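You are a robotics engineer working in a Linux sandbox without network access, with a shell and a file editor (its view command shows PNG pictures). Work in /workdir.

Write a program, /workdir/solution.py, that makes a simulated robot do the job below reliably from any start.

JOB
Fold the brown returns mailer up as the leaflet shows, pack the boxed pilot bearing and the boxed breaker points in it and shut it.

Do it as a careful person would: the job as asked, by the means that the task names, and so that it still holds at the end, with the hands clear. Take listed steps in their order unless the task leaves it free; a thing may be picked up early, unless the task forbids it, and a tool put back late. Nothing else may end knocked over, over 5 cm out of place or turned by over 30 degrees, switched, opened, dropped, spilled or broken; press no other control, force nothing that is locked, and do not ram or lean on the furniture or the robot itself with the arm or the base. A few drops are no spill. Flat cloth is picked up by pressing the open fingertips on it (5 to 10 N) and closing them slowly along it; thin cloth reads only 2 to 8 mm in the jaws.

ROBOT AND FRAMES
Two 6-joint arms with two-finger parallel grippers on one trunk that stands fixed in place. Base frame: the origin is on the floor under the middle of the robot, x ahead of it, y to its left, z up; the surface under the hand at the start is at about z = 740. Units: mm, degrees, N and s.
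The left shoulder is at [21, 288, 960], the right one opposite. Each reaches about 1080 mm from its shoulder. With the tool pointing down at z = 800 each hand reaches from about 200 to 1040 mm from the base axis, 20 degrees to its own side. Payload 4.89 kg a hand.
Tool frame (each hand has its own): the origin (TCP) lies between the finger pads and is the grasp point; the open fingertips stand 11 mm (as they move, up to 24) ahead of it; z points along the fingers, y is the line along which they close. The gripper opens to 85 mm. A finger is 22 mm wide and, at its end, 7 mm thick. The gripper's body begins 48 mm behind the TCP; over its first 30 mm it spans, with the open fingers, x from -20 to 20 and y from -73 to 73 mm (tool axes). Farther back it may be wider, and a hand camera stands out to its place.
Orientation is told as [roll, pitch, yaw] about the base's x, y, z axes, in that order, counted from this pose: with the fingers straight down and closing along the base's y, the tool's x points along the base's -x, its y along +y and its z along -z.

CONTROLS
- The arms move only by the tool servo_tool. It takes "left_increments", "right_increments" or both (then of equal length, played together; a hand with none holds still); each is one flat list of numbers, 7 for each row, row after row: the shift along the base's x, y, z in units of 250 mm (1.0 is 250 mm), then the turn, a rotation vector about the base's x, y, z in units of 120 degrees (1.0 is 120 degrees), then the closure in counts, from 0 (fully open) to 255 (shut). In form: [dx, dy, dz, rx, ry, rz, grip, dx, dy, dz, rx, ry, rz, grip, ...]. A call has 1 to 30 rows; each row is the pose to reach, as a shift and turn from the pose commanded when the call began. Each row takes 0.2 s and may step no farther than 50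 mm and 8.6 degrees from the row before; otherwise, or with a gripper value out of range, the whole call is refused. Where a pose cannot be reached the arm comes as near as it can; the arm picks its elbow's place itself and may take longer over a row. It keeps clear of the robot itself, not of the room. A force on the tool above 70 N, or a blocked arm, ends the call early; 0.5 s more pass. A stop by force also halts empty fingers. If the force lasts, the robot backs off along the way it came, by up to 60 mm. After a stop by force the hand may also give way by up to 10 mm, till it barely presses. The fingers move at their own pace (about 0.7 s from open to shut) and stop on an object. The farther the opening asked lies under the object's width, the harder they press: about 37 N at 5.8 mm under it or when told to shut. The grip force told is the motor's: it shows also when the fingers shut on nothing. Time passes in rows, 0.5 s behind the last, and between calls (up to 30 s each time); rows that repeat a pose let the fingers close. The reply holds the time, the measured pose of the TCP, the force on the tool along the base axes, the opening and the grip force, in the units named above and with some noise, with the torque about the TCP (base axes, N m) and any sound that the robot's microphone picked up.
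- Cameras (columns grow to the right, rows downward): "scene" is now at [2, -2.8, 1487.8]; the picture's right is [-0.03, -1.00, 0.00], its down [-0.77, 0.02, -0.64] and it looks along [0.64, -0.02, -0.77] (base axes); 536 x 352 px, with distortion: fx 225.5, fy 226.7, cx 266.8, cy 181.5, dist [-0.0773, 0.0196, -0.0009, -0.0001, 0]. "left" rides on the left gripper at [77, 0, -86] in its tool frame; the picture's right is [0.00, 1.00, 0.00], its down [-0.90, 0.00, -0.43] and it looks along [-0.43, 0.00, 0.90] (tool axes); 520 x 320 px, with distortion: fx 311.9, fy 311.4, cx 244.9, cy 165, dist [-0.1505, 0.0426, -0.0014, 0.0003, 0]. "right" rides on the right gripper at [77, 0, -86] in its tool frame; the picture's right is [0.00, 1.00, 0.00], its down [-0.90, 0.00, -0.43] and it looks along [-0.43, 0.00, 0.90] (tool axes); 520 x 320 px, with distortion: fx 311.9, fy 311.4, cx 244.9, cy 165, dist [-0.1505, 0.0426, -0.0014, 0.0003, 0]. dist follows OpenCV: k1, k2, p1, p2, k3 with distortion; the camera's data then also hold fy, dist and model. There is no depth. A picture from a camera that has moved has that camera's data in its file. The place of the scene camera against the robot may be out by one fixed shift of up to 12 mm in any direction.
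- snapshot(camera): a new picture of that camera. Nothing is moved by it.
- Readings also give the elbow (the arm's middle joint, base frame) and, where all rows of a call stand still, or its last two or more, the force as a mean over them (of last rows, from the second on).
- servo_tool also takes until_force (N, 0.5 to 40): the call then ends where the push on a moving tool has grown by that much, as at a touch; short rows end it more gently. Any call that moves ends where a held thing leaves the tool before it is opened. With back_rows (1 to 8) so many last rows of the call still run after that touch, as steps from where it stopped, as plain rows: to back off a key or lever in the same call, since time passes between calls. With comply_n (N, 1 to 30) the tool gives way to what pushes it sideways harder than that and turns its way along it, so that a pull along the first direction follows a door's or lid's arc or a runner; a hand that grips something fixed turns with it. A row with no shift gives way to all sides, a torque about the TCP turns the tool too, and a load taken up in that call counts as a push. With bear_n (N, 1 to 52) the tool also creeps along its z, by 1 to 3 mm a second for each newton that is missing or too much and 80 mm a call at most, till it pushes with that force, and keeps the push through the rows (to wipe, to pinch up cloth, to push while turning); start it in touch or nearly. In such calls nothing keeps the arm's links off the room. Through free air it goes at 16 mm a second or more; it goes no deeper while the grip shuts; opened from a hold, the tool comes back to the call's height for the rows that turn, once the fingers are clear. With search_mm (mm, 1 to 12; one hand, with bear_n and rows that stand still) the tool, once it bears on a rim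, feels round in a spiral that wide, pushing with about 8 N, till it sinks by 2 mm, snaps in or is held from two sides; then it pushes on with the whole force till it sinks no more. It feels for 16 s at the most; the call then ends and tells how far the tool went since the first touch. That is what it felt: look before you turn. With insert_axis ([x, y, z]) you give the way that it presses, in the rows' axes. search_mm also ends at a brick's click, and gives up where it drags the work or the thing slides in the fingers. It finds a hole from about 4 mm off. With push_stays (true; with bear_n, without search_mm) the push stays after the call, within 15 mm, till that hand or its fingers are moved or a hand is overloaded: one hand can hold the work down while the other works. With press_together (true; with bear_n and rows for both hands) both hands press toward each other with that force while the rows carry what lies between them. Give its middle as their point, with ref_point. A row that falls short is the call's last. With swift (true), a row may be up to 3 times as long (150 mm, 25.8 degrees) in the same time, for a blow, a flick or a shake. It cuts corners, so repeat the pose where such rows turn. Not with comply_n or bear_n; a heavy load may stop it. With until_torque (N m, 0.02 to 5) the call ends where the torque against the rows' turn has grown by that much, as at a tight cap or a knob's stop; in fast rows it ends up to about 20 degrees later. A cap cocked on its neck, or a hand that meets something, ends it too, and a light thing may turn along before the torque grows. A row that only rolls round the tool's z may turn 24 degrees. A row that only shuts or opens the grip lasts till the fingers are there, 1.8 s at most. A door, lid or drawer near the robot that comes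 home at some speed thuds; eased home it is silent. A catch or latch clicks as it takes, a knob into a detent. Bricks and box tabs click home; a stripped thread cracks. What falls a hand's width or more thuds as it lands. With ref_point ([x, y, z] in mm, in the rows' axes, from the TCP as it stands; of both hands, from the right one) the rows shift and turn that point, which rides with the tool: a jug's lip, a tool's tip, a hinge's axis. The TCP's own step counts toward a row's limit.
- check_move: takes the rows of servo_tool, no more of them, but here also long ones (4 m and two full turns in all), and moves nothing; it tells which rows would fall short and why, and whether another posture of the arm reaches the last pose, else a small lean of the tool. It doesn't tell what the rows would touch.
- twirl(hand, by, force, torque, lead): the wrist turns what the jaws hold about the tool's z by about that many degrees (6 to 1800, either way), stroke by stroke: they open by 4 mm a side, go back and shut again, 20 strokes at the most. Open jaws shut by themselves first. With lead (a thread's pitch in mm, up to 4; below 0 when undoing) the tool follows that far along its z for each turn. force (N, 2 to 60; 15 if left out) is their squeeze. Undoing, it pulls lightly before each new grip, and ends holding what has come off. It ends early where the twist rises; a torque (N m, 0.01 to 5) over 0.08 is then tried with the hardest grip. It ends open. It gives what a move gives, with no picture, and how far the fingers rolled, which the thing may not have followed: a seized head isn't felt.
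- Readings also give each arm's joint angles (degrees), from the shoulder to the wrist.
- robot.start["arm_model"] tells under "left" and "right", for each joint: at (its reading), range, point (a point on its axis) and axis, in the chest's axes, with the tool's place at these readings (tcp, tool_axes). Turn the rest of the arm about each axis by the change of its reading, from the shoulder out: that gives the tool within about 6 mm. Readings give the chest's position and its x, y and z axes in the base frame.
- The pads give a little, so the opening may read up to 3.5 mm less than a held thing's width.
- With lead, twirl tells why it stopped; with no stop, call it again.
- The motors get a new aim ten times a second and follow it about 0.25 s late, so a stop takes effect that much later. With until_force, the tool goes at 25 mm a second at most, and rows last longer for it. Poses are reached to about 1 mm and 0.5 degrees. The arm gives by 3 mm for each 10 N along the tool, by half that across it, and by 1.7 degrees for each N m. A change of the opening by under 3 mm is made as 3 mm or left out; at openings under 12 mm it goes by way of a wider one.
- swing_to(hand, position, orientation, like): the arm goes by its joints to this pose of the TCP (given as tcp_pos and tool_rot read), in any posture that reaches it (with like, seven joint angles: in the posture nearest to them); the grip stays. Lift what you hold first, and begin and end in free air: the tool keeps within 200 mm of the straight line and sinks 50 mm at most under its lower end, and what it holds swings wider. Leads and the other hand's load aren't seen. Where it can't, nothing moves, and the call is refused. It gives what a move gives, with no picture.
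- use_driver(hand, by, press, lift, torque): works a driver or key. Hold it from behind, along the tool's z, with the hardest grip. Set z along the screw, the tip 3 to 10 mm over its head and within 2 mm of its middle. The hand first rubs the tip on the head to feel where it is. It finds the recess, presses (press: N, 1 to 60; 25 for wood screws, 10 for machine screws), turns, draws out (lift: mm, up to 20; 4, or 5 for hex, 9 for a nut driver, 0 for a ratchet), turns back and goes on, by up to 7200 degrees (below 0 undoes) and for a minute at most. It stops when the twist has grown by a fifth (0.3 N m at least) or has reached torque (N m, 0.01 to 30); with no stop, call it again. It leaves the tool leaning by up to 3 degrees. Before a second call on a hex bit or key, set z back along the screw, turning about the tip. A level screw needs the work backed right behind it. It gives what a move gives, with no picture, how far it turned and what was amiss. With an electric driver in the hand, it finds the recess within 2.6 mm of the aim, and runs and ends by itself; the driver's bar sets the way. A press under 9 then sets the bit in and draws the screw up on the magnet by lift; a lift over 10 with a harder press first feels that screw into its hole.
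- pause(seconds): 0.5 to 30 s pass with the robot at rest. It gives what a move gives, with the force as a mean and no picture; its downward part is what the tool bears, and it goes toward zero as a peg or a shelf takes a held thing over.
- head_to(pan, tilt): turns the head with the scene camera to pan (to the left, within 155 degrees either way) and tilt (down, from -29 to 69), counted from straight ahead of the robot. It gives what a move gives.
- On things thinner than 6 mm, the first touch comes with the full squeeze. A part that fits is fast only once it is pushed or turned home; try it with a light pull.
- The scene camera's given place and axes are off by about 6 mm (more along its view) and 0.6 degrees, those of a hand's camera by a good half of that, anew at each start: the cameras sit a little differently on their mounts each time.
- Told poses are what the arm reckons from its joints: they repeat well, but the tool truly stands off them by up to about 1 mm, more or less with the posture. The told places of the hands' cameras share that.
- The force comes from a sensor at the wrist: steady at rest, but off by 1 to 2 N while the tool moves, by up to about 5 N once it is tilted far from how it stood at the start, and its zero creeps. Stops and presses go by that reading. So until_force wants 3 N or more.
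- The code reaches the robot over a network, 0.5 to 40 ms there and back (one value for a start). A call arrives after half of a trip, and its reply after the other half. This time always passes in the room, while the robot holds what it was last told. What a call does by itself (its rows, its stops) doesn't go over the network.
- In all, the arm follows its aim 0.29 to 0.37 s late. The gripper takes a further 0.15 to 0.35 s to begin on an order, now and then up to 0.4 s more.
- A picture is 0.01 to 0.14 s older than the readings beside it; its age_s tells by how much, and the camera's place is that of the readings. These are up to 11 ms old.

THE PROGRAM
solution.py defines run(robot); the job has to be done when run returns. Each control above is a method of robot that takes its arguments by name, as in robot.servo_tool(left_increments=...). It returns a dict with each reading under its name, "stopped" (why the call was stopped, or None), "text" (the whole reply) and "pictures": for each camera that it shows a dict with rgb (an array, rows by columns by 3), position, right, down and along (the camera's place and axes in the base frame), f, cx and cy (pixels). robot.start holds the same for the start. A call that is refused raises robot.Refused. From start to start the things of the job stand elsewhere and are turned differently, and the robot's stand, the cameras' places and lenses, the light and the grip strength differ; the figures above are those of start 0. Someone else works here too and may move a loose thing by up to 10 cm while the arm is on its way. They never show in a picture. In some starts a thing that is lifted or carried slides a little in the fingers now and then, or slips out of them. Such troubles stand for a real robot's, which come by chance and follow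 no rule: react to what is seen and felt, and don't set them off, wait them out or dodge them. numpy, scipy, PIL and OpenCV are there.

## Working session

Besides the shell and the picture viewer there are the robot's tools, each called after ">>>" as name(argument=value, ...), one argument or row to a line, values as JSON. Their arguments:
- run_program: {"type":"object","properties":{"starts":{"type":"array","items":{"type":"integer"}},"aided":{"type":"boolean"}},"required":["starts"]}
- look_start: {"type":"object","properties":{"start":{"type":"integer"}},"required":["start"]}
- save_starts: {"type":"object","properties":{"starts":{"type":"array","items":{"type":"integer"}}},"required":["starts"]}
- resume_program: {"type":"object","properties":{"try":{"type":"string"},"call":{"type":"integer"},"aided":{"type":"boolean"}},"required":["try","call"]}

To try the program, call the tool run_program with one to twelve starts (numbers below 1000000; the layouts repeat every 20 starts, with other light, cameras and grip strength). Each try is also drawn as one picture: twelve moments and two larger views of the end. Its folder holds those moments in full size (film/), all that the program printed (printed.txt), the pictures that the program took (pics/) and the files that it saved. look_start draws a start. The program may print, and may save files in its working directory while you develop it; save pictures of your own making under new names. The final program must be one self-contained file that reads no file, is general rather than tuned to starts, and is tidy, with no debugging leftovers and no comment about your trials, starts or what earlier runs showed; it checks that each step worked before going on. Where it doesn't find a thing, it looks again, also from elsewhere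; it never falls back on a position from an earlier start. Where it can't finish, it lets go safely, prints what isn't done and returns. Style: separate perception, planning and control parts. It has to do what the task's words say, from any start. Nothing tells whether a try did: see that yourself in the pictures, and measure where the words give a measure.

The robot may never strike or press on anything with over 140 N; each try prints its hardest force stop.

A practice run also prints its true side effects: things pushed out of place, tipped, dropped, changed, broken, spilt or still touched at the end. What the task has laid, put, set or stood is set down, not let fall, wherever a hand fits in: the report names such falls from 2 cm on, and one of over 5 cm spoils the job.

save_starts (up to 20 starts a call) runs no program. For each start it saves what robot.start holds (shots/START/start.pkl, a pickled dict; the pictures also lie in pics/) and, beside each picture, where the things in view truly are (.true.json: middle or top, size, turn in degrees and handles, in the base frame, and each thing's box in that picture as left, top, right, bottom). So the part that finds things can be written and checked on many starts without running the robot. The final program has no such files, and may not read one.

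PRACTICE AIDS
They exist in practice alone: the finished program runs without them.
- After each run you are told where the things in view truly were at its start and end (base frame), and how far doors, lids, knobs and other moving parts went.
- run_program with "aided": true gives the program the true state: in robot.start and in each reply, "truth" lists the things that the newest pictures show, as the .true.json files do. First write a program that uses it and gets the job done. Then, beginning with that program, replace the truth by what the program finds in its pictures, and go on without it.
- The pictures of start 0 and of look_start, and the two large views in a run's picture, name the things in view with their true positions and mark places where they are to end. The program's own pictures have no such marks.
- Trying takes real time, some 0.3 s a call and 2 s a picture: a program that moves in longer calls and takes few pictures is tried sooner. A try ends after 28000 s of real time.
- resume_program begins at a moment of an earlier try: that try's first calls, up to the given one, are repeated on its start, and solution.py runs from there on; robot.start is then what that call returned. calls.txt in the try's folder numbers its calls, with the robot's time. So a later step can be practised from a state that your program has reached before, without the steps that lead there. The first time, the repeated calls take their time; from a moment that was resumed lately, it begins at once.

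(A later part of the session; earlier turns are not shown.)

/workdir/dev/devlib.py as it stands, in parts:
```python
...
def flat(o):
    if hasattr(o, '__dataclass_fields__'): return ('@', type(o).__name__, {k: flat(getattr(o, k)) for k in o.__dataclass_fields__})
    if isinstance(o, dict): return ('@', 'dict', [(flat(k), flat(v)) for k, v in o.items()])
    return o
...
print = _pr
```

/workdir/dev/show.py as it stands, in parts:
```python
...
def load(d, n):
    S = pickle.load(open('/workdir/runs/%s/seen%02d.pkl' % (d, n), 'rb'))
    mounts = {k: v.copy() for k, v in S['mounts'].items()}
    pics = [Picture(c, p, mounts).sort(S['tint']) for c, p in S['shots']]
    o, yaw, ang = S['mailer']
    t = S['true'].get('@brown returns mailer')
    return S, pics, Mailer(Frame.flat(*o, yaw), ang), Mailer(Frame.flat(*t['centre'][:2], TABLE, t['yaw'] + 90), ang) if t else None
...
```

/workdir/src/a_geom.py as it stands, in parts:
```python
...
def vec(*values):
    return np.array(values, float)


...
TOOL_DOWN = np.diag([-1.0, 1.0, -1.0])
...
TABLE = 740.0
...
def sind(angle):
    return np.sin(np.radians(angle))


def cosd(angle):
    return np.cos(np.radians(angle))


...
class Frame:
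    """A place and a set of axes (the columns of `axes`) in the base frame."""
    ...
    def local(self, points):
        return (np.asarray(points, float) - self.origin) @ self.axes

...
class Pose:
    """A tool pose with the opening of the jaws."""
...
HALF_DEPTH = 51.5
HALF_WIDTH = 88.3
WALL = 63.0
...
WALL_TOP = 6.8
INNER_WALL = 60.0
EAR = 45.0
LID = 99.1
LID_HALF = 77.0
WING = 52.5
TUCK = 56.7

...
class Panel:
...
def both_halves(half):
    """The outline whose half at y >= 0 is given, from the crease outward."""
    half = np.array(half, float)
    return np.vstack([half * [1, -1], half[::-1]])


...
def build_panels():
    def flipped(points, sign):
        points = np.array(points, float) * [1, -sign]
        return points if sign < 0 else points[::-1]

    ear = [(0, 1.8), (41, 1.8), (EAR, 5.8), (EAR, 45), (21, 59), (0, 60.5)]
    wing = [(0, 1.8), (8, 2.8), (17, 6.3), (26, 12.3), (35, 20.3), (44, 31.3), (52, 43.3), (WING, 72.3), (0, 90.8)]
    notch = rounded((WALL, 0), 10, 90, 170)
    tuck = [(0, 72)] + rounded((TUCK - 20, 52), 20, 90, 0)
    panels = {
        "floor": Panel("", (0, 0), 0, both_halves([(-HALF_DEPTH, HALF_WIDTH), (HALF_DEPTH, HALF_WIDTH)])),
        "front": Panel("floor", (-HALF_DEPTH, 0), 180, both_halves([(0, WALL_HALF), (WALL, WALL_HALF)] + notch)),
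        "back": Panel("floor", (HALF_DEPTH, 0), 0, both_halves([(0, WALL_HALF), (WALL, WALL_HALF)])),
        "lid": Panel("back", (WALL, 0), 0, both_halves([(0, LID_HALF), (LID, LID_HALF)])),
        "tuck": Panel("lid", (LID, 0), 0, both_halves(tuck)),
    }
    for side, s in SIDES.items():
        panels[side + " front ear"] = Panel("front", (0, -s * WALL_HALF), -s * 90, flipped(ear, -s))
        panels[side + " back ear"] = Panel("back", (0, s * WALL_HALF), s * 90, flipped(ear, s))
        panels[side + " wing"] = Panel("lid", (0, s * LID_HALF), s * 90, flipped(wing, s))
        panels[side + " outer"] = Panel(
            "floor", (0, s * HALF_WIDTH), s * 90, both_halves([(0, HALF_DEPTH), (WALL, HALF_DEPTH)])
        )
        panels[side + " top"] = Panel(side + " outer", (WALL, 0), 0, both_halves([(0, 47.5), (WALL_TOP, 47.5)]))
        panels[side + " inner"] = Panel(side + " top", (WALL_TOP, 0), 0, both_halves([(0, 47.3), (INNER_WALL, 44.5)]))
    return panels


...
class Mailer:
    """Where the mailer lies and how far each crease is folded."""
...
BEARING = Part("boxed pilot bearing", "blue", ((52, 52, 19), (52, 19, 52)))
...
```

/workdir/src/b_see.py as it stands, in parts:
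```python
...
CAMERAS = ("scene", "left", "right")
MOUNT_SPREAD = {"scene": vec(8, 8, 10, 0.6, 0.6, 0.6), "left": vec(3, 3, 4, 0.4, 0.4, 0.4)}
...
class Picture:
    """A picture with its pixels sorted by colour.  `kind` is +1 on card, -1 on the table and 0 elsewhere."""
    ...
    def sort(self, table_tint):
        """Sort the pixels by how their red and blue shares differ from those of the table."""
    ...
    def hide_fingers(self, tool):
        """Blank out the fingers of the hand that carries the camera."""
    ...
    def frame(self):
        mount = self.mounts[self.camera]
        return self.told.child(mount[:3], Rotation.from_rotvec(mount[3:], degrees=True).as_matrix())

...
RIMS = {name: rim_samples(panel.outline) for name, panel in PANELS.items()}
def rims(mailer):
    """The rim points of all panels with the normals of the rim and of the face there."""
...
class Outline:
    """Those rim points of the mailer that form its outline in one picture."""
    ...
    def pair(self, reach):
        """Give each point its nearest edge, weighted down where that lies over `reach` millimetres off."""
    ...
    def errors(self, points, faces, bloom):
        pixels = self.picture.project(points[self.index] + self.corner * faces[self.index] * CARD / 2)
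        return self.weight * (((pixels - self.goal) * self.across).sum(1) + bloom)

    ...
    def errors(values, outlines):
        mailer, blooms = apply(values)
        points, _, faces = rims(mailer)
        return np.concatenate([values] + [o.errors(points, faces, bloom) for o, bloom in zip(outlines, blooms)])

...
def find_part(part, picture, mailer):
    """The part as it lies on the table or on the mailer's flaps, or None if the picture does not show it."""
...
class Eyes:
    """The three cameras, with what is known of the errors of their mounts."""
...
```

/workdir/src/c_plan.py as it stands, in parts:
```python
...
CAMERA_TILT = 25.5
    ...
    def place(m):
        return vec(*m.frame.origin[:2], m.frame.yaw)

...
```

View /tmp/show.png

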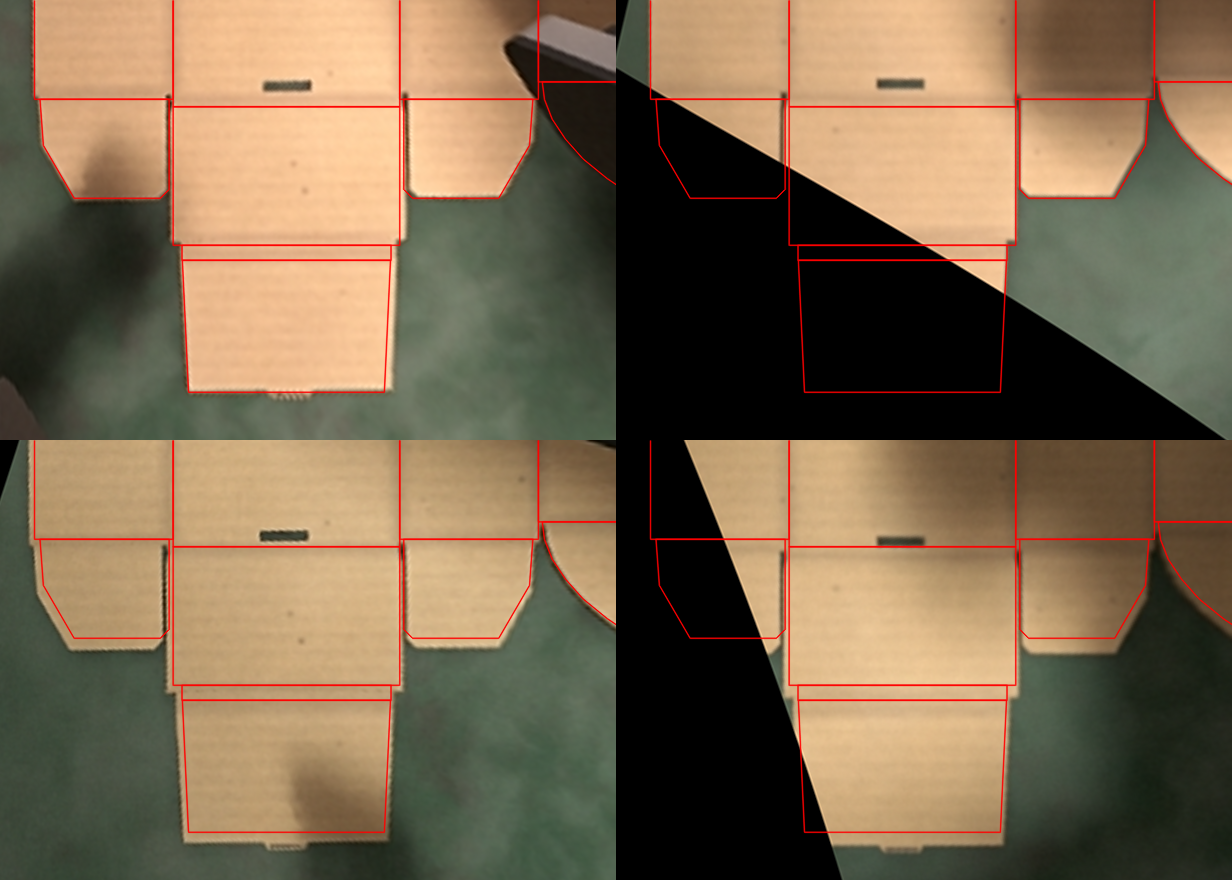

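```bash
cd /workdir && cat > /tmp/q.py <<'E'
import sys; sys.path.insert(0,'/workdir/dev')
from show import *
np.set_printoptions(precision=2, suppress=True, linewidth=200)
import glob,os
for run in ('048_start0','050_start9','050_start10','054_start102','054_start101'):
    if not os.path.exists('/workdir/runs/%s/seen01.pkl'%run): continue
    print(run)
    S, pics, m, t = load(run, 1)
    for P in pics[:4]:
        base=S['mounts'][P.camera].copy(); P.mounts={k:v.copy() for k,v in S['mounts'].items()}
        def errs(v, o, pts, faces):
            P.mounts[P.camera][:]=v[:6]; pp=m.frame.place(m.frame.local(pts)*[1+0.01*v[7],1,1]); return np.r_[o.errors(pp,faces,v[6]), v[:6]/MOUNT_SPREAD[P.camera]*0.05, v[6]*3, v[7]*.5]
        v=np.r_[base,0,0]; pts,_,faces=rims(m)
        for reach in (7,5,3,2,2):
            o=Outline(m,P).pair(reach); r=least_squares(errs,v,args=(o,pts,faces)); v=r.x; P.mounts[P.camera][:]=v[:6]
        print('  ',P.camera, v, 'cost %.0f'%(2*r.cost), 'told',P.told.origin, 'true-told', P.frame.origin-P.told.origin)
E
python3 /tmp/q.py
```

```text
048_start0
   scene [-10.75  10.42  25.29   1.14   0.64   0.48   0.11   0.19] cost 16 told [   1.8   -2.8 1487.8] true-told [  8.41  10.49 -26.13]
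   left [-3.25  0.53 -4.65 -0.12  1.04  0.13 -0.57  0.25] cost 66 told [538.6 114.5 955.2] true-told [-1.54 -2.92  4.64]
050_start9
   left [-0.52 -1.89  5.9  -0.42  0.19 -0.48  0.13 -0.64] cost 43 told [ 523.9   94.2 1048.6] true-told [ 0.77 -0.5  -6.15]
   right [-0.38 -2.31 -0.21 -0.08 -0.09 -0.26  0.14 -0.32] cost 54 told [ 525.4 -183.7 1047.9] true-told [-2.19 -0.38 -0.79]
   left [-3.17  0.87  5.79  0.12  0.47 -0.34 -0.02 -0.35] cost 39 told [ 667.3  272.2 1134.1] true-told [-3.15 -3.89 -4.4 ]
   right [ 0.27 -2.3   6.69 -0.11  0.05 -0.32 -0.22 -0.92] cost 36 told [ 669.  -317.1 1133.7] true-told [-0.25  1.72 -6.86]
050_start10
   left [-3.15 -3.48 -5.98 -0.39  0.3   0.14  0.27 -0.66] cost 44 told [ 583.4    9.2 1047.6] true-told [-5.67 -3.14  3.97]
   right [ 2.1  -0.02  5.9  -0.04 -0.3   0.13  0.12 -0.33] cost 54 told [ 583.4 -268.3 1047.4] true-told [ 2.5   2.09 -5.35]
   left [-3.66 -0.88 -4.7   0.09  0.31  0.13  0.05 -0.41] cost 31 told [ 726.4  229.  1134. ] true-told [-3.67  3.29  3.46]
   right [ 1.51  0.11  9.01 -0.01 -0.1   0.03 -0.09 -0.6 ] cost 53 told [ 728.2 -359.9 1134.5] true-told [-1.51  4.97 -7.51]
054_start102
   left [-4.88 -3.1   5.65 -0.34  0.25 -0.39  0.09  0.14] cost 72 told [ 431.7   92.1 1048.1] true-told [-0.42 -4.9  -6.41]
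   right [ 3.47 -3.06  4.83 -0.51  0.28  0.25  0.21 -0.43] cost 63 told [ 430.6 -189.3 1048.5] true-told [-0.72  3.48 -5.66]
   left [-2.35 -3.23  9.6  -0.55  0.12 -0.33  0.25 -0.38] cost 57 told [ 575.5  273.1 1134.3] true-told [-2.37 -2.52 -9.8 ]
   right [ 3.03  0.22  8.05 -0.42  0.02  0.08  0.28 -0.55] cost 58 told [ 575.  -321.2 1133.9] true-told [-3.06  4.57 -6.62]
054_start101
   left [-4.34 -2.82 -0.82 -0.3  -0.01  0.72 -0.13 -0.78] cost 31 told [ 519.3  166.  1047.9] true-told [-2.89 -4.35 -0.46]
   right [ 6.15 -2.24  1.34 -0.41 -0.44  0.33  0.11 -0.22] cost 69 told [ 517.2 -115.4 1048.4] true-told [-1.48  6.15 -2.14]
   left [-0.96 -0.57  2.02 -0.4  -0.11  0.75  0.   -0.44] cost 50 told [ 662.2  309.8 1134. ] true-told [-0.95 -0.62 -2.  ]
   right [ 2.24 -1.46  3.9  -0.44 -0.07  0.31  0.18 -0.33] cost 46 told [ 660.1 -283.8 1134.6] true-told [-2.25  0.9  -4.07]
```

```bash
cd /workdir && cat > /tmp/q.py <<'E'
import sys; sys.path.insert(0,'/workdir/dev')
from show import *
import json,glob
np.set_printoptions(precision=2, suppress=True, linewidth=200)
run='054_start102'
looks=[]
for n in (1,2,3,4,5,6):
    S,pics,m,t=load(run,n); pics=[p for p in pics if p.camera!='scene']
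    for p in pics: p.hide_fingers(Pose(p.told.origin-p.told.axes@vec(0,0,0),np.eye(3),85)) if 0 else None
    looks.append((pics,m,t)); print(n,t.frame.origin,t.frame.yaw,[(p.camera,p.told.origin) for p in pics])
mounts={k:v.copy() for k,v in S['mounts'].items()}
for pics,_,_ in looks:
    for p in pics: p.mounts=mounts
f0=p.focal.copy(); l0=p.lens.copy(); c0=p.centre.copy()
for mode in ('plain','scale','focal','lens','all'):
    def app(v):
        x=v[12:]; out=[]
        for i,c in enumerate(('left','right')): mounts[c][:]=v[6*i:6*i+6]*MOUNT_SPREAD[c]
        for k,(pics,m,t) in enumerate(looks):
            for P in pics:
                y=x[2+5*(P.camera=='right'):][:5]
                P.focal=f0*(1+0.03*y[0]*(mode in('focal','lens','all'))); on=mode in('lens','all'); P.lens=l0+on*vec(0.03*y[1],0.03*y[2],0,0,0); P.centre=c0+5*y[3:5]*on
            d=x[12+3*k:15+3*k]
            mm=Mailer(Frame.flat(*(t.frame.origin+vec(d[0]*.3,d[1]*.3,0)),t.frame.yaw+d[2]*.3)); pts,_,faces=rims(mm)
            if mode in('scale','all'): pts=mm.frame.place(mm.frame.local(pts)*[1+0.02*x[0],1+0.02*x[1],1])
            out+=[(mm,P,pts,faces) for P in pics]
        return out
    def errs(v,os): return np.concatenate([v]+[o.errors(pts,faces,0.15) for o,(mm,P,pts,faces) in zip(os,app(v))])
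    v=np.zeros(24+3*len(looks))
    for reach in (10,7,5,4,3,3):
        os=[Outline(mm,P).pair(reach) for mm,P,_,_ in app(v)]; r=least_squares(errs,v,args=(os,),max_nfev=4); v=r.x
    app(v); print('%-6s cost %.0f'%(mode,2*r.cost),'L',mounts['left'],'R',mounts['right'],'scale%',2*v[12:14],'\n      lens',v[14:24],'poses',v[24:]*.3)
E
python3 /tmp/q.py
```

```text
1 [512. -37. 740.] -19.0 [('left', array([ 431.7,   92.1, 1048.1])), ('right', array([ 430.6, -189.3, 1048.5])), ('left', array([ 575.5,  273.1, 1134.3])), ('right', array([ 575. , -321.2, 1133.9]))]
2 [512. -37. 740.] -19.0 [('left', array([576.1, 152.9, 933. ])), ('right', array([ 448.1, -224.2,  932.9]))]
3 [559.  -7. 740.] -3.0000000000000004 [('left', array([560.4, 199.5, 933.2])), ('right', array([ 560.9, -199.7,  933. ]))]
4 [559.  -7. 740.] -3.0000000000000004 [('right', array([ 451.2, -107.2,  956. ]))]
5 [560.  -5. 740.] -2.0 [('left', array([565.9, 191.9, 932.9])), ('right', array([ 549.1, -206.6,  933.2]))]
6 [560.  -5. 740.] -2.0 [('right', array([ 452.6, -102.9,  956. ]))]
plain  cost 1911 L [-2.72  2.17  7.93 -0.05  0.14 -0.11] R [ 1.85  2.13  5.37 -0.04  0.14  0.12] scale% [-0. -0.] 
      lens [ 0. -0.  0.  0. -0.  0. -0.  0.  0. -0.] poses [ 1.01  0.13  0.07 -0.39  0.46  0.21  0.47 -0.01  0.29  0.15  0.23  0.58  0.19  0.23 -0.5   0.13  0.31 -0.22]
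scale  cost 1410 L [-1.67 -0.72  4.91 -0.3   0.05 -0.2 ] R [ 1.11 -0.9   2.37 -0.42  0.19  0.12] scale% [0.85 1.55] 
      lens [ 0.  0.  0.  0.  0.  0.  0. -0.  0.  0.] poses [ 0.26  0.48  0.16  0.19  0.48  0.2   1.02  0.22  0.29  1.22 -0.26  0.59  0.76  0.48 -0.51  1.23 -0.17 -0.19]
focal  cost 1721 L [-2.93  3.1  12.    0.17  0.18 -0.09] R [2.08 2.34 8.35 0.02 0.11 0.14] scale% [-0. -0.] 
      lens [-0.54  0.    0.    0.   -0.   -0.38 -0.    0.   -0.   -0.  ] poses [ 1.02  0.28  0.08 -0.52  0.39  0.2   0.39 -0.09  0.29  0.1   0.24  0.56  0.09  0.11 -0.52  0.08  0.32 -0.23]
lens   cost 1307 L [-3.84  3.47 10.12 -1.47 -0.97 -0.  ] R [ 3.49  2.9   7.32 -1.58  0.66  0.3 ] scale% [-0. -0.] 
      lens [-0.06 -0.87  0.44 -1.56  1.81 -0.13 -0.51  0.21  0.94  1.83] poses [ 1.43  0.13  0.03 -0.87  0.48  0.09  0.07 -0.06  0.19  0.09  0.32  0.29 -0.24  0.11 -0.62  0.06  0.39 -0.51]
all    cost 857 L [-3.1   1.14  8.93 -0.97 -0.98 -0.15] R [ 2.6  -0.13  6.52 -1.12  0.63  0.25] scale% [0.9  1.62] 
      lens [-0.45 -0.24  0.01 -1.51  1.08 -0.43 -0.43  0.28  0.8   0.9 ] poses [ 0.62  0.55  0.13 -0.37  0.37  0.14  0.56 -0.04  0.23  1.23 -0.19  0.36  0.28  0.18 -0.57  1.22 -0.13 -0.42]
```

```bash
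cd /workdir && cat > /tmp/q3.py <<'E'
import sys; sys.path.insert(0,'/workdir/dev')
from show import *
import json,glob,os
np.set_printoptions(precision=1, suppress=True, linewidth=200)
class R: pass
res=[]
for i in sorted(map(int,os.listdir('/workdir/shots'))):
    st=pickle.load(open('/workdir/shots/%d/start.pkl'%i,'rb')); r=R(); r.start=st; E=Eyes(r,None)
    T={}
    for f in glob.glob('/workdir/shots/%d/pics/*.true.json'%i):
        t=json.load(open(f)); t=t if isinstance(t,list) else t.get('things',t); T.update({x['name']:x for x in t})
    t=T['brown returns mailer']; t=Mailer(Frame.flat(*t['centre'][:2],TABLE,t['yaw']+90))
    line='%5d'%i
    for c in ('left','right'):
        P=Picture(c,st['pictures'][c],E.mounts).sort(E.table_tint)
        ax=Rotation.from_euler('xyz',st[c+'_tool_rot'],degrees=True).as_matrix()@TOOL_DOWN; P.hide_fingers(Pose(vec(*st[c+'_tcp_pos']),ax,85))
        def errs(v,o,pts,faces):
            P.mounts[c][:]=v[:6]; return np.r_[o.errors(pts,faces,0.15), v[:6]/MOUNT_SPREAD[c]*0.3]
        v=np.zeros(6); pts,_,faces=rims(t)
        for reach in (10,7,5,3,2,2):
            o=Outline(t,P).pair(reach); rr=least_squares(errs,v,args=(o,pts,faces)); v=rr.x; P.mounts[c][:]=v
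        n=int((o.weight>.3).sum())
        if n>110: line+='  %s n%3d %s'%(c[0],n,v); res.append((i,*v))
    print(line)
res=np.array(res); np.set_printoptions(precision=2)
for k in (res[:,0]<20,res[:,0]>=20): print(k.sum(),res[k,1:].mean(0),res[k,1:].std(0))
E
python3 /tmp/q3.py
```

```text
    0  l n163 [-0.7  5.3 -3.9  0.5  0.4  0.1]  r n122 [-0.8 -1.2  1.8  0.5  1.   0. ]
    1  l n118 [-3.2 -0.9 -4.5  0.1  0.5  0.4]  r n172 [ 5.6 -9.  -1.4 -1.1 -0.4  0.5]
    2
    3  l n136 [-3.6  7.7  2.5  1.3 -0.2 -0.2]
    4
    5  r n129 [ 4.5 -1.4 -1.7  0.  -0.5  0.2]
    6  r n170 [ 1.6 -2.1 -2.3 -0.4 -0.  -0.3]
    7  l n119 [-5.6 -6.1  3.3  0.1  0.9  0.1]
    8  r n226 [-0.4 -4.7  0.8 -0.2 -0.3  0.1]
    9  l n120 [-5.3 -3.9  0.5 -0.7  0.9 -0.3]
   10  r n186 [ 2.9  0.6  7.  -0.1 -0.2  0.3]
   11
   12  l n115 [ 3.1  3.9  5.   0.1 -1.1  0. ]  r n166 [ 3.5 -7.8  4.2 -0.8 -0.5  0.3]
   13
   14  r n136 [ 0.7 -1.7  3.6 -0.6 -0.7 -0.6]
   15
   16  r n120 [ 3.5 -6.   6.  -1.  -0.7 -0. ]
   17  l n153 [-1.5  3.  -2.2  0.2  0.4 -0.3]
   18  l n148 [ 1.5  1.5  0.3  0.6 -0.1  0.3]  r n138 [ 0.4 -9.   9.7 -0.8  0.4  0.6]
   19  r n133 [-0.4  6.8  1.8  0.7  0.7 -0.3]
  101  r n146 [ 8.3 -8.6 -0.6 -0.9 -0.6  0.6]
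  102
  103  l n165 [-2.5 -0.3  1.3 -0.4  0.   0.3]  r n117 [ 9.4 -0.5 -5.  -0.3 -0.3  0.3]
  104
  105  r n125 [ 2.8 -5.3  7.6 -0.1 -0.2  0.6]
  106  l n199 [-5.6 -3.4 -6.3  0.4  0.  -0.3]  r n159 [ 8.2 -0.3  0.3 -0.7 -0.2 -0.8]
  107  l n208 [-2.4  1.5  1.1 -0.5  0.7 -0.2]
  108  r n193 [ 4.4  0.2  0.7 -0.4 -0.3  0.2]
  109  r n196 [ 4.6  1.7 -1.9 -0.  -0.2  0. ]
  110  r n162 [ 5.8  1.1 -2.5 -0.2 -0.4  0.1]
  221  r n180 [ 5.9 -6.6 14.  -1.1 -0.2  0.7]
  341  l n221 [-0.4  0.   0.9 -0.2 -0.5  0.3]
 1001  r n180 [ 3.2 -7.8  1.  -0.9 -0.7  0.5]
 5002  r n189 [ 4.9  0.4  9.8 -0.2  0.2 -0.2]
19 [ 0.31 -1.32  1.62 -0.08  0.02  0.04] [3.12 4.98 3.71 0.63 0.59 0.32]
14 [ 3.33 -2.    1.46 -0.38 -0.19  0.16] [4.35 3.47 5.34 0.38 0.33 0.4 ]
```

```bash
cd /workdir && cat > dev/refine.py <<'E'
# global fit of outline offsets and lens corrections over many starts
import sys; sys.path.insert(0,'/workdir/dev')
from show import *
import json,glob,os
np.set_printoptions(precision=2, suppress=True, linewidth=200)
class R: pass
groups=[]
def toolpose(P): 
    return None
for i in sorted(map(int,os.listdir('/workdir/shots'))):
    st=pickle.load(open('/workdir/shots/%d/start.pkl'%i,'rb')); r=R(); r.start=st; E=Eyes(r,None); T={}
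    for f in glob.glob('/workdir/shots/%d/pics/*.true.json'%i):
        t=json.load(open(f)); t=t if isinstance(t,list) else t.get('things',t); T.update({x['name']:x for x in t})
    t=T['brown returns mailer']; t=Mailer(Frame.flat(*t['centre'][:2],TABLE,t['yaw']+90)); pics=[]
    for c in ('left','right'):
        P=Picture(c,st['pictures'][c],E.mounts).sort(E.table_tint)
        ax=Rotation.from_euler('xyz',st[c+'_tool_rot'],degrees=True).as_matrix()@TOOL_DOWN; P.hide_fingers(Pose(vec(*st[c+'_tcp_pos']),ax,85))
        if (Outline(t,P).pair(8).weight>.3).sum()>90: pics.append(P)
    if pics: groups.append((str(i),[(t,pics)],E.mounts))
for d in sorted(glob.glob('/workdir/runs/05[04]_*')+glob.glob('/workdir/runs/05[5-9]_*')):
    run=os.path.basename(d); looks=[]; mounts={k:np.zeros(6) for k in CAMERAS}
    for n in range(1,7):
        if not os.path.exists(d+'/seen%02d.pkl'%n): break
        S,pics,m,t=load(run,n)
        if any(abs(v)>2 for k,v in S['true'].items() if k[0]!='@'): break
        pics=[p for p in pics if p.camera!='scene']
        for p in pics:
            p.mounts=mounts; c,s=cosd(CAMERA_TILT:=25.5),sind(25.5); r_,d_,a_=p.told.axes.T
            x=-c*d_-s*a_; z=-s*d_+c*a_; ax=np.column_stack([x,r_,z]); p.hide_fingers(Pose(p.told.origin-ax@vec(77,0,-86),ax,85 if n==1 else S['tools'][p.camera][2]['opening']))
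        looks.append((t,pics))
    if looks: groups.append((run,looks,mounts))
# segment id of each rim point (mirror-shared)
flat=Mailer(Frame.flat(0,0,0,0)); P0,N0,_=rims(flat); names=[n.replace('left ','').replace('right ','') for n,(p,_) in RIMS.items() for _ in p]
key=[(nm,int(round(np.degrees(np.arctan2(n[1]*np.sign(p[1]),n[0]))/30)*30)%360) for nm,p,n in zip(names,P0,N0)]
vis_=Outline(groups[-1][1][0][0],groups[-1][1][0][1][0]); used={}
for _,looks,_ in groups:
    for t,pics in looks:
        for p in pics:
            for j in Outline(t,p).index: used[key[j]]=used.get(key[j],0)+1
K=sorted(k for k,c in used.items() if c>60); seg=np.array([K.index(k) if k in K else len(K) for k in key])
p=groups[0][1][0][1][0]; f0,l0,c0=p.focal.copy(),p.lens.copy(),p.centre.copy()
LENS=float(sys.argv[1]); G=len(K)+6
def app(g,v,looks,mounts):
    off=np.r_[g[:len(K)]*2,0][seg]; y=g[len(K):]*LENS; out=[]
    for i,c in enumerate(('left','right')): mounts[c][:]=v[6*i:6*i+6]*vec(2,2,4,.35,.35,.35)
    for k,(t,pics) in enumerate(looks):
        d=v[14+3*k:17+3*k]*.3; mm=Mailer(Frame.flat(*(t.frame.origin+vec(d[0],d[1],0)),t.frame.yaw+d[2])); pts,nr,faces=rims(mm); pts=pts+nr*off[:,None]
        for P in pics:
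            P.focal=f0*(1+.02*y[0]+0.005*y[1]*vec(1,-1)); P.lens=l0+vec(.03*y[2],.03*y[3],0,0,0); P.centre=c0+3*y[4:6]; out.append((mm,P,pts,faces,0.3*v[12+(P.camera=='right')]))
    return out
g=np.zeros(G); V=[np.zeros(14+3*len(l)) for _,l,_ in groups]
for reach in (9,6,4,3,2.5,2.5):
    H=np.eye(G); b=-g.copy(); keep=[]; cost=[]
    for (name,looks,mounts),v in zip(groups,V):
        os_=[Outline(mm,P).pair(reach) for mm,P,*_ in app(g,v,looks,mounts)]
        e=lambda g,v: np.concatenate([v]+[o.errors(pts,faces,bl) for o,(mm,P,pts,faces,bl) in zip(os_,app(g,v,looks,mounts))])
        r=e(g,v); A=np.column_stack([(e(g+d,v)-r)/.01 for d in .01*np.eye(G)]); B=np.column_stack([(e(g,v+d)-r)/.01 for d in .01*np.eye(len(v))])
        Bi=np.linalg.pinv(B); Ap=A-B@(Bi@A); H+=Ap.T@Ap; b-=Ap.T@r; keep.append((Bi@A,Bi@r)); cost.append(r@r)
    dg=np.linalg.solve(H,b); g+=dg
    for v,(BA,Br) in zip(V,keep): v-=Br+BA@dg
    print(reach,round(sum(cost)),flush=True)
sd=np.sqrt(np.diag(np.linalg.inv(H)))
print(' '.join('%s@%d %+.1f;'%(*k,2*x) for k,x in zip(K,g)))
print('lens f%% aspect%% k1 k2 cx cy',g[len(K):]*LENS*vec(2,.5,3,3,3,3),'sd',sd[len(K):]*vec(2,.5,3,3,3,3))
for (name,looks,mounts),v,c in list(zip(groups,V,cost))[-4:]: app(g,v,looks,mounts); print(name,round(c),mounts['left'],mounts['right'],v[12:14]*.3)
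E
(python3 dev/refine.py 0 > /tmp/r0.txt 2>&1 &) ; python3 dev/refine.py 1 > /tmp/r1.txt 2>&1; sleep 5; cat /tmp/r0.txt /tmp/r1.txt
```

```text
9 100674
6 3195
4 2413
3 2116
2.5 1926
2.5 1911
back ear@0 +0.6; back ear@30 +1.6; back ear@90 +2.5; back ear@120 +0.4; front@180 +0.1; front ear@60 +0.2; front ear@90 +2.4; front ear@150 +1.5; front ear@180 +0.7; inner@0 +1.4; inner@90 +1.8; inner@180 +1.6; lid@0 +1.1; lid@90 +0.6; outer@0 +1.4; outer@90 +1.4; outer@180 +1.5; top@0 +1.1; top@180 +1.3; tuck@0 +1.2; tuck@30 +0.6; tuck@60 +0.5; tuck@90 +0.3; wing@30 +2.7; wing@90 +1.7; wing@120 -0.4; wing@150 -1.2;
lens f%% aspect%% k1 k2 cx cy [0. 0. 0. 0. 0. 0.] sd [2.  0.5 3.  3.  3.  3. ]
050_start10 331 [-1.8  -2.41 -9.5  -0.    0.17  0.01] [-1.09 -0.36  4.37 -0.11  0.06  0.15] [-0.33 -0.24]
050_start9 351 [ 0.72 -0.17  1.86  0.03  0.12 -0.55] [-3.58 -2.69 -1.58 -0.13  0.28 -0.29] [-0.42 -0.18]
054_start101 275 [-2.32 -1.25 -2.51 -0.34  0.04  0.81] [ 3.36  0.57 -0.95 -0.17 -0.24  0.31] [-0.24 -0.05]
054_start102 360 [-2.82  0.74  5.31 -0.1   0.22 -0.2 ] [ 1.66  0.57  2.61 -0.2   0.1   0.19] [-0.15 -0.01]
9 100674
6 3153
4 2353
3 2046
2.5 1845
2.5 1836
back ear@0 +0.6; back ear@30 +1.6; back ear@90 +2.4; back ear@120 +0.3; front@180 +0.0; front ear@60 +0.2; front ear@90 +2.3; front ear@150 +1.5; front ear@180 +0.7; inner@0 +1.4; inner@90 +1.7; inner@180 +1.5; lid@0 +1.4; lid@90 +0.5; outer@0 +1.4; outer@90 +1.4; outer@180 +1.4; top@0 +1.1; top@180 +1.2; tuck@0 +1.4; tuck@30 +0.8; tuck@60 +0.5; tuck@90 +0.3; wing@30 +2.8; wing@90 +1.7; wing@120 -0.4; wing@150 -1.2;
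lens f%% aspect%% k1 k2 cx cy [-0.11  0.09 -0.11 -0.06 -0.92  0.05] sd [0.08 0.02 0.14 0.11 0.18 0.22]
050_start10 320 [-1.74 -2.31 -9.45  0.02  0.   -0.  ] [-1.22 -0.27  4.61 -0.11 -0.08  0.14] [-0.25 -0.19]
050_start9 334 [ 0.85 -0.12  1.91  0.05 -0.05 -0.55] [-3.83 -2.52 -1.35 -0.11  0.16 -0.27] [-0.33 -0.11]
054_start101 265 [-2.15 -1.1  -2.44 -0.32 -0.14  0.8 ] [ 3.32  0.61 -0.76 -0.17 -0.39  0.32] [-0.15 -0.01]
054_start102 326 [-2.72  0.84  5.48 -0.08  0.06 -0.19] [ 1.59  0.65  2.85 -0.19 -0.05  0.2 ] [-0.07  0.02]
```

```bash
cd /workdir && python3 - <<'E'
p='src/a_geom.py'
t=open(p).read()
t=t.replace("INNER_WALL = 60.0\nEAR = 45.0","INNER_WALL = 61.5\nEAR = 47.2").replace("WING = 52.5\nTUCK = 56.7","WING = 53.9\nTUCK = 57.6")
t=t.replace("ear = [(0, 1.8), (41, 1.8), (EAR, 5.8), (EAR, 45), (21, 59), (0, 60.5)]","ear = [(0, 1.8), (43, 1.8), (EAR, 6), (EAR, 45.2), (23, 59.4), (0, 60.8)]")
t=t.replace("wing = [(0, 1.8), (8, 2.8), (17, 6.3), (26, 12.3), (35, 20.3), (44, 31.3), (52, 43.3), (WING, 72.3), (0, 90.8)]",
 "wing = [(0, 3.4), (8, 4.4), (17, 7.9), (26, 13.9), (35, 21.7), (44, 32.5), (53, 45), (WING, 74.4), (0, 93.3)]")
t=t.replace('''            "floor", (0, s * HALF_WIDTH), s * 90, both_halves([(0, HALF_DEPTH), (WALL, HALF_DEPTH)])
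        )''','''XX''').replace('''Panel(
XX''','''Panel("floor", (0, s * HALF_WIDTH), s * 90, both_halves([(0, 52.6), (WALL, 52.6)]))''')
t=t.replace("[(0, 47.5), (WALL_TOP, 47.5)]","[(0, 48.4), (WALL_TOP, 48.4)]").replace("[(0, 47.3), (INNER_WALL, 44.5)]","[(0, 48.4), (INNER_WALL, 45.6)]")
open(p,'w').write(t)
E
sed -n '/^def build_panels/,/^PANELS/p' src/a_geom.py | tail -16; python3 dev/refine.py 0 | tail -7
```

```text
        "front": Panel("floor", (-HALF_DEPTH, 0), 180, both_halves([(0, WALL_HALF), (WALL, WALL_HALF)] + notch)),
        "back": Panel("floor", (HALF_DEPTH, 0), 0, both_halves([(0, WALL_HALF), (WALL, WALL_HALF)])),
        "lid": Panel("back", (WALL, 0), 0, both_halves([(0, LID_HALF), (LID, LID_HALF)])),
        "tuck": Panel("lid", (LID, 0), 0, both_halves(tuck)),
    }
    for side, s in SIDES.items():
        panels[side + " front ear"] = Panel("front", (0, -s * WALL_HALF), -s * 90, flipped(ear, -s))
        panels[side + " back ear"] = Panel("back", (0, s * WALL_HALF), s * 90, flipped(ear, s))
        panels[side + " wing"] = Panel("lid", (0, s * LID_HALF), s * 90, flipped(wing, s))
        panels[side + " outer"] = Panel("floor", (0, s * HALF_WIDTH), s * 90, both_halves([(0, 52.6), (WALL, 52.6)]))
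        panels[side + " top"] = Panel(side + " outer", (WALL, 0), 0, both_halves([(0, 48.4), (WALL_TOP, 48.4)]))
        panels[side + " inner"] = Panel(side + " top", (WALL_TOP, 0), 0, both_halves([(0, 48.4), (INNER_WALL, 45.6)]))
    return panels


PANELS = build_panels()
2.5 2272
back ear@0 +0.4; back ear@30 +0.5; back ear@90 +0.7; front@180 +0.1; front ear@90 +0.6; front ear@150 +0.4; front ear@180 +0.4; inner@0 +0.4; inner@90 +0.8; inner@180 +0.5; lid@0 +1.5; lid@90 +0.8; outer@0 +0.5; outer@90 +1.7; outer@180 +0.4; top@0 +0.4; top@180 +0.4; tuck@0 +0.7; tuck@30 +0.2; tuck@60 +0.3; tuck@90 +0.4; wing@30 +0.7; wing@90 +0.9; wing@120 +0.4; wing@150 +0.2;
lens f%% aspect%% k1 k2 cx cy [0. 0. 0. 0. 0. 0.] sd [2.  0.5 3.  3.  3.  3. ]
050_start10 392 [-1.93 -2.88 -9.71 -0.04  0.19 -0.01] [-1.28 -0.8   4.32 -0.16  0.09  0.12] [-0.39 -0.37]
050_start9 448 [ 0.64 -0.63  1.72 -0.01  0.14 -0.57] [-3.83 -3.18 -1.79 -0.19  0.31 -0.32] [-0.49 -0.25]
054_start101 287 [-2.12 -1.67 -2.73 -0.39  0.02  0.82] [ 3.29  0.26 -1.05 -0.19 -0.23  0.33] [-0.31 -0.17]
054_start102 403 [-3.11  0.1   5.21 -0.16  0.26 -0.21] [ 1.62  0.23  2.49 -0.25  0.1   0.16] [-0.19 -0.1 ]
```

View /workdir/runs/054_start101/pics/234_left.png

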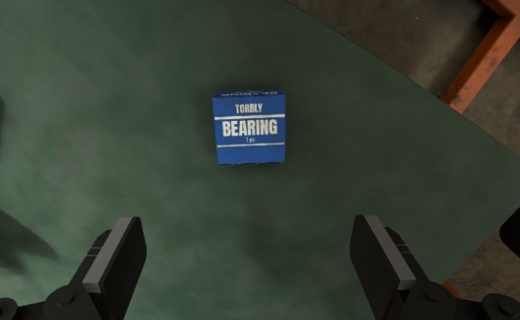

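```bash
cd /workdir && sed -i 's/ear = \[(0, 1.8), (43, 1.8), (EAR, 6), (EAR, 45.2)/ear = [(0, 1.8), (41.2, 1.8), (EAR, 7.8), (EAR, 45.2)/' src/a_geom.py && cat > /tmp/q.py <<'E'
import sys; sys.path.insert(0,'/workdir/dev')
from show import *
import vis
S,pics,m,t=load('054_start101',17)
c=vis.load('/workdir/runs/054_start101/pics/234_left.png')
P=Picture('left',c,pics[0].mounts).sort(S['tint'])
for it in (1,2,3): print(it, cv2.connectedComponents(ndimage.binary_dilation(P.colours['blue'],iterations=it).astype(np.uint8))[0]-1)
print(find_part(BEARING,P,m))
E
python3 /tmp/q.py; cat dev/t3.py | head -50
```

```text
1 8
2 1
3 1
None
from t1 import *
import pickle, b_see
def tool(S,h): return Pose(vec(*S[h+'_tcp_pos']),Rotation.from_euler('xyz',S[h+'_tool_rot'],degrees=True).as_matrix()@TOOL_DOWN,85)
ims=[]
for s in range(20):
    S=pickle.load(open(f'shots/{s}/start.pkl','rb'))
    T={t['name']:t for t in json.load(open(f'shots/{s}/pics/000_scene.true.json'))['things']}
    t=T['brown returns mailer']; mounts={c:np.zeros(6) for c in CAMERAS}
    P=[Picture(c,S['pictures'][c],mounts).sort(vec(-.12,-.21)) for c in CAMERAS]
    [p.hide_fingers(tool(S,p.camera)) for p in P[1:]]
    m=search_mailer(Mailer(Frame.flat(*t['centre'][:2],TABLE,t['yaw']+90)),P[:1],36,6)
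    m=fit_mailer(fit_mailer(m,P[:1]),P,calibrate=True); out='%2d %s %s'%(s,np.r_[m.frame.origin[:2]-t['centre'][:2],wrap(m.frame.yaw-t['yaw']-90)],['%.2f'%agreement(m,[p]) for p in P]); t0=time.time()
    for part,p in ((BEARING,P[0]),(BEARING,P[1]),(POINTS,P[0]),(POINTS,P[2])):
        b=find_part(part,p,m); q=T[part.name]
        out+=' | None' if b is None else ' | %s%s'%(np.r_[b.frame.origin[:2]-q['centre'][:2],wrap(b.frame.yaw-q['yaw'],90 if part is BEARING else 180)].round().astype(int),'' if b.size==part.stances[0] else '!')
    tb=map_table(P[0],m); print(out,tb.front,tb.back,'%.1f'%(time.time()-t0)); ims.append(np.clip(tb.room[::-1,::-1]*4+40*(tb.room[::-1,::-1]>0),0,255).astype('u1'))
Image.fromarray(np.vstack([np.hstack(ims[i:i+5]) for i in range(0,20,5)])).save('pics/room.png')
```

```bash
cd /workdir && grep -h -B1 -A1 "  bite" runs/04[2-9]*/log.txt runs/05[0-2]*/log.txt | cut -c1-120 | grep -v '^--' | head -48; cat dev/dry.py
```

```text
  seen6 t0 566 -12 y1.6 err -0.9 -0.4 -0.4
  bite      t100 L[-2,0,32] w85.7 R[-12,-2,2] w61.6 | 569 -12 741 y2 t0
  lifted    t104 L[4,-1,30] w86.0 R[-14,1,2] w61.6 front=70 | 570 -12 741 y2 t0
  seen7 t0 542 -0 y-0.2 err +0.1 +1.0 -0.2
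  bite      t125 L[4,10,2] w60.8 R[-4,-9,9] w3.2 front=80 | 541 -4 741 y-1 t0
  lifted    t129 L[1,2,2] w60.5 R[-4,-5,8] w3.2 Lbe=75 | 541 -3 741 y-1 t0
  seen1 t0 542 -0 y-0.2 err +0.2 +0.9 -0.2
  bite      t125 L[4,11,2] w60.8 R[-4,-8,8] w3.2 front=80 | 541 -4 741 y-1 t0
  lifted    t129 L[1,2,2] w60.5 R[-2,-5,6] w3.2 Lbe=75 | 542 -3 741 y-1 t0
  seen1 t0 542 -0 y-0.2 err +0.2 +1.0 -0.2
  bite      t125 L[4,10,3] w60.8 R[-2,-7,6] w3.2 front=80 | 541 -4 741 y-1 t0
  lifted    t129 L[1,2,3] w60.5 R[-3,-5,8] w3.2 Lbe=75 | 541 -3 741 y-1 t0
  seen1 t0 542 -0 y-0.2 err +0.2 +0.9 -0.2
  bite      t125 L[4,10,2] w60.8 R[-3,-8,8] w3.2 front=80 | 541 -4 741 y-1 t0
  lifted    t129 L[1,2,2] w60.5 R[-3,-6,8] w3.2 Lbe=75 | 541 -3 741 y-1 t0
  seen5 t0 663 2 y-4.7 err -1.1 -1.3 +0.3
  bite      t60 L[-2,1,28] w85.5 R[-12,0,2] w62.4 | 666 3 741 y-4 t0
  lifted    t64 L[5,-1,26] w86.1 R[-12,3,1] w62.4 front=68 | 667 3 741 y-4 t0
  seen6 t0 573 -1 y-0.3 err -0.4 -0.7 -0.3
  bite      t87 L[4,9,1] w62.0 R[-5,-6,6] w3.2 front=80 | 572 -4 741 y-1 t0
  lifted    t90 L[1,2,2] w62.0 R[-4,-4,7] w3.2 Lbe=74 | 572 -3 741 y-1 t0
  seen6 t0 608 1 y-2.2 err -1.0 -0.2 -0.2
  bite      t45 L[-1,0,30] w86.0 R[-10,0,2] w61.2 | 611 1 741 y-2 t0
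  lifted    t48 L[8,-3,27] w86.5 R[-16,-4,5] w61.6 front=69 | 611 1 741 y-2 t0
  seen7 t0 541 0 y-0.1 err -1.4 +0.2 -0.1
  bite      t71 L[4,9,0] w61.6 R[-5,-9,12] w3.2 front=80 | 541 -4 741 y-1 t0
  lifted    t74 L[3,-1,2] w61.6 R[-5,-5,11] w3.2 Lbe=74 | 541 -3 741 y-1 t0
import sys, glob, re, json, inspect, collections; sys.path[:0] = ['/workdir/dev']
import model
G = {'__name__': 'sol'}; sys.modules['sol'] = type(sys)('sol')
for f in sorted(glob.glob('/workdir/src/*.py')):
    exec(compile(''.join('\n' if re.match(r'from [a-z]_\w+ import', l) else l for l in open(f)), f, 'exec'), G)
for n in ('log', 'st', 'seen', 'seen_part', 'heard', 'checkpoint', 'expect'): G[n] = lambda *a: None
globals().update({k: v for k, v in G.items() if not k.startswith('__')})
def dry(start, front, verbose=('IK', 'BODY', 'LIMIT', 'HANDS', 'table', 'panel')):
    T = {t['name']: t for t in json.load(open(f'/workdir/shots/{start}/pics/000_scene.true.json'))['things']}
    C = model.Checker(); found = collections.OrderedDict()
    class H(Hands):
        def __init__(s):
            s.pose = {h: Pose(C.pose[h].position, C.pose[h].axes, 85.) for h in SIDES}; s.clicks = 0; s.n = 0; s.robot = type('R', (), {'Refused': KeyError})
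        def wait(s, t): pass
        def width(s, h): return s.pose[h].opening
        def force(s, h): return vec(0, 0, 30 if h == 'right' else 0)
        def _play(s, rows, options):
            lines = [fr.lineno for fr in inspect.stack(0) if fr.filename.endswith('e_job.py')] or [1]; key = (lines[0], lines[1] if len(lines) > 1 else 0); s.n += len(rows) + 3
            for row in rows:
                fast = {h: np.linalg.norm(row[h].position - s.pose[h].position) > 21 for h in row}; s.pose.update(row); pts = {}; bad = found.setdefault(key, {})
                def note(k, v): bad[k] = min(bad.get(k, 1e9), round(v))
                for h, p in s.pose.items():
                    if h in row:
                        err = C.move(h, p); q = C.q[h]; w3 = p.position - p.axes[:, 2] * 242
                        if err > 1: note(h[0] + ' IK', -err)
                        if model.margin(h, q) < 6: note(h[0] + ' LIMIT', model.margin(h, q))
                        if q[2] > 155: note(h[0] + ' BODY elbow', 157 - q[2])
                        if q[3] > 253: note(h[0] + ' BODY wrist', 256 - q[3])
                        if w3[0] < 235 and w3[2] < 935: note(h[0] + ' BODY x', w3[0] - 225)
                    P = model.hand_pts(p); P['arm'] = model.arm_pts(h, C.q[h]); pts[h] = np.vstack(list(P.values()))
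                    if h not in row: continue
                    for k, Q in P.items():
                        if k in ('cam', 'arm', 'body') and Q[:, 2].min() < 770: note(h[0] + ' %s/table' % k, Q[:, 2].min() - 740)
                        Q = Q[np.linalg.norm(Q - J.mailer.frame.origin, axis=1) < 300][::3]
                        if len(Q) and (fast[h] or k in ('cam', 'arm', 'body')) and 'panel' in verbose:
                            for name in PANELS:
                                d = model.panel_dist(J.mailer, name, Q).min()
                                if d < 7: note('%s %s/%s' % (h[0], k, name), d)
                d = model.cKDTree(pts['left'][::2]).query(pts['right'][::2], distance_upper_bound=40)[0].min()
                if d < 30: note('HANDS', d)
    J = Job.__new__(Job); G['Hands'] = lambda r: H(); G['Eyes'] = lambda r, h: type('E', (), {'take': lambda *a: []})(); J.__init__(None)
    t = T['brown returns mailer']; J.mailer = J.mailer.placed(*t['centre'][:2], t['yaw'] + 90)
    J.boxes = {p: Box(Frame.flat(*T[p.name]['centre'], T[p.name]['yaw']), p.stances[0]) for p in PARTS}
    J.table = Table(front, front + 480, np.where((GRID[..., 0] > front + 70) & (abs(GRID[..., 1]) < 520), 99., 0))
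    J.look = lambda *a, **k: []; J.gripping = lambda *a: True; J.seek = lambda p, _: J.boxes[p]; G['scan_crease'] = lambda m, *a: m
    def survey():
        for views in zip(*[survey_poses(J.mailer, h) for h in SIDES]): J.hands.move({h: [v] for h, v in zip(SIDES, views)})
    J.survey = survey; J.find = lambda p: J.boxes[p]
    for name, step in J.steps()[:int(sys.argv[3]) if len(sys.argv) > 3 else 99]: step()
    src = open('/workdir/src/e_job.py').read().split('\n')
    print('start', start, 'rows', J.hands.n, 'secs', J.hands.n * .2)
    for (a, b), bad in found.items():
        if bad: print(' ', a, b, src[a - 1].strip()[:60], bad)
if __name__ == '__main__': dry(int(sys.argv[1]), int(sys.argv[2]))
```

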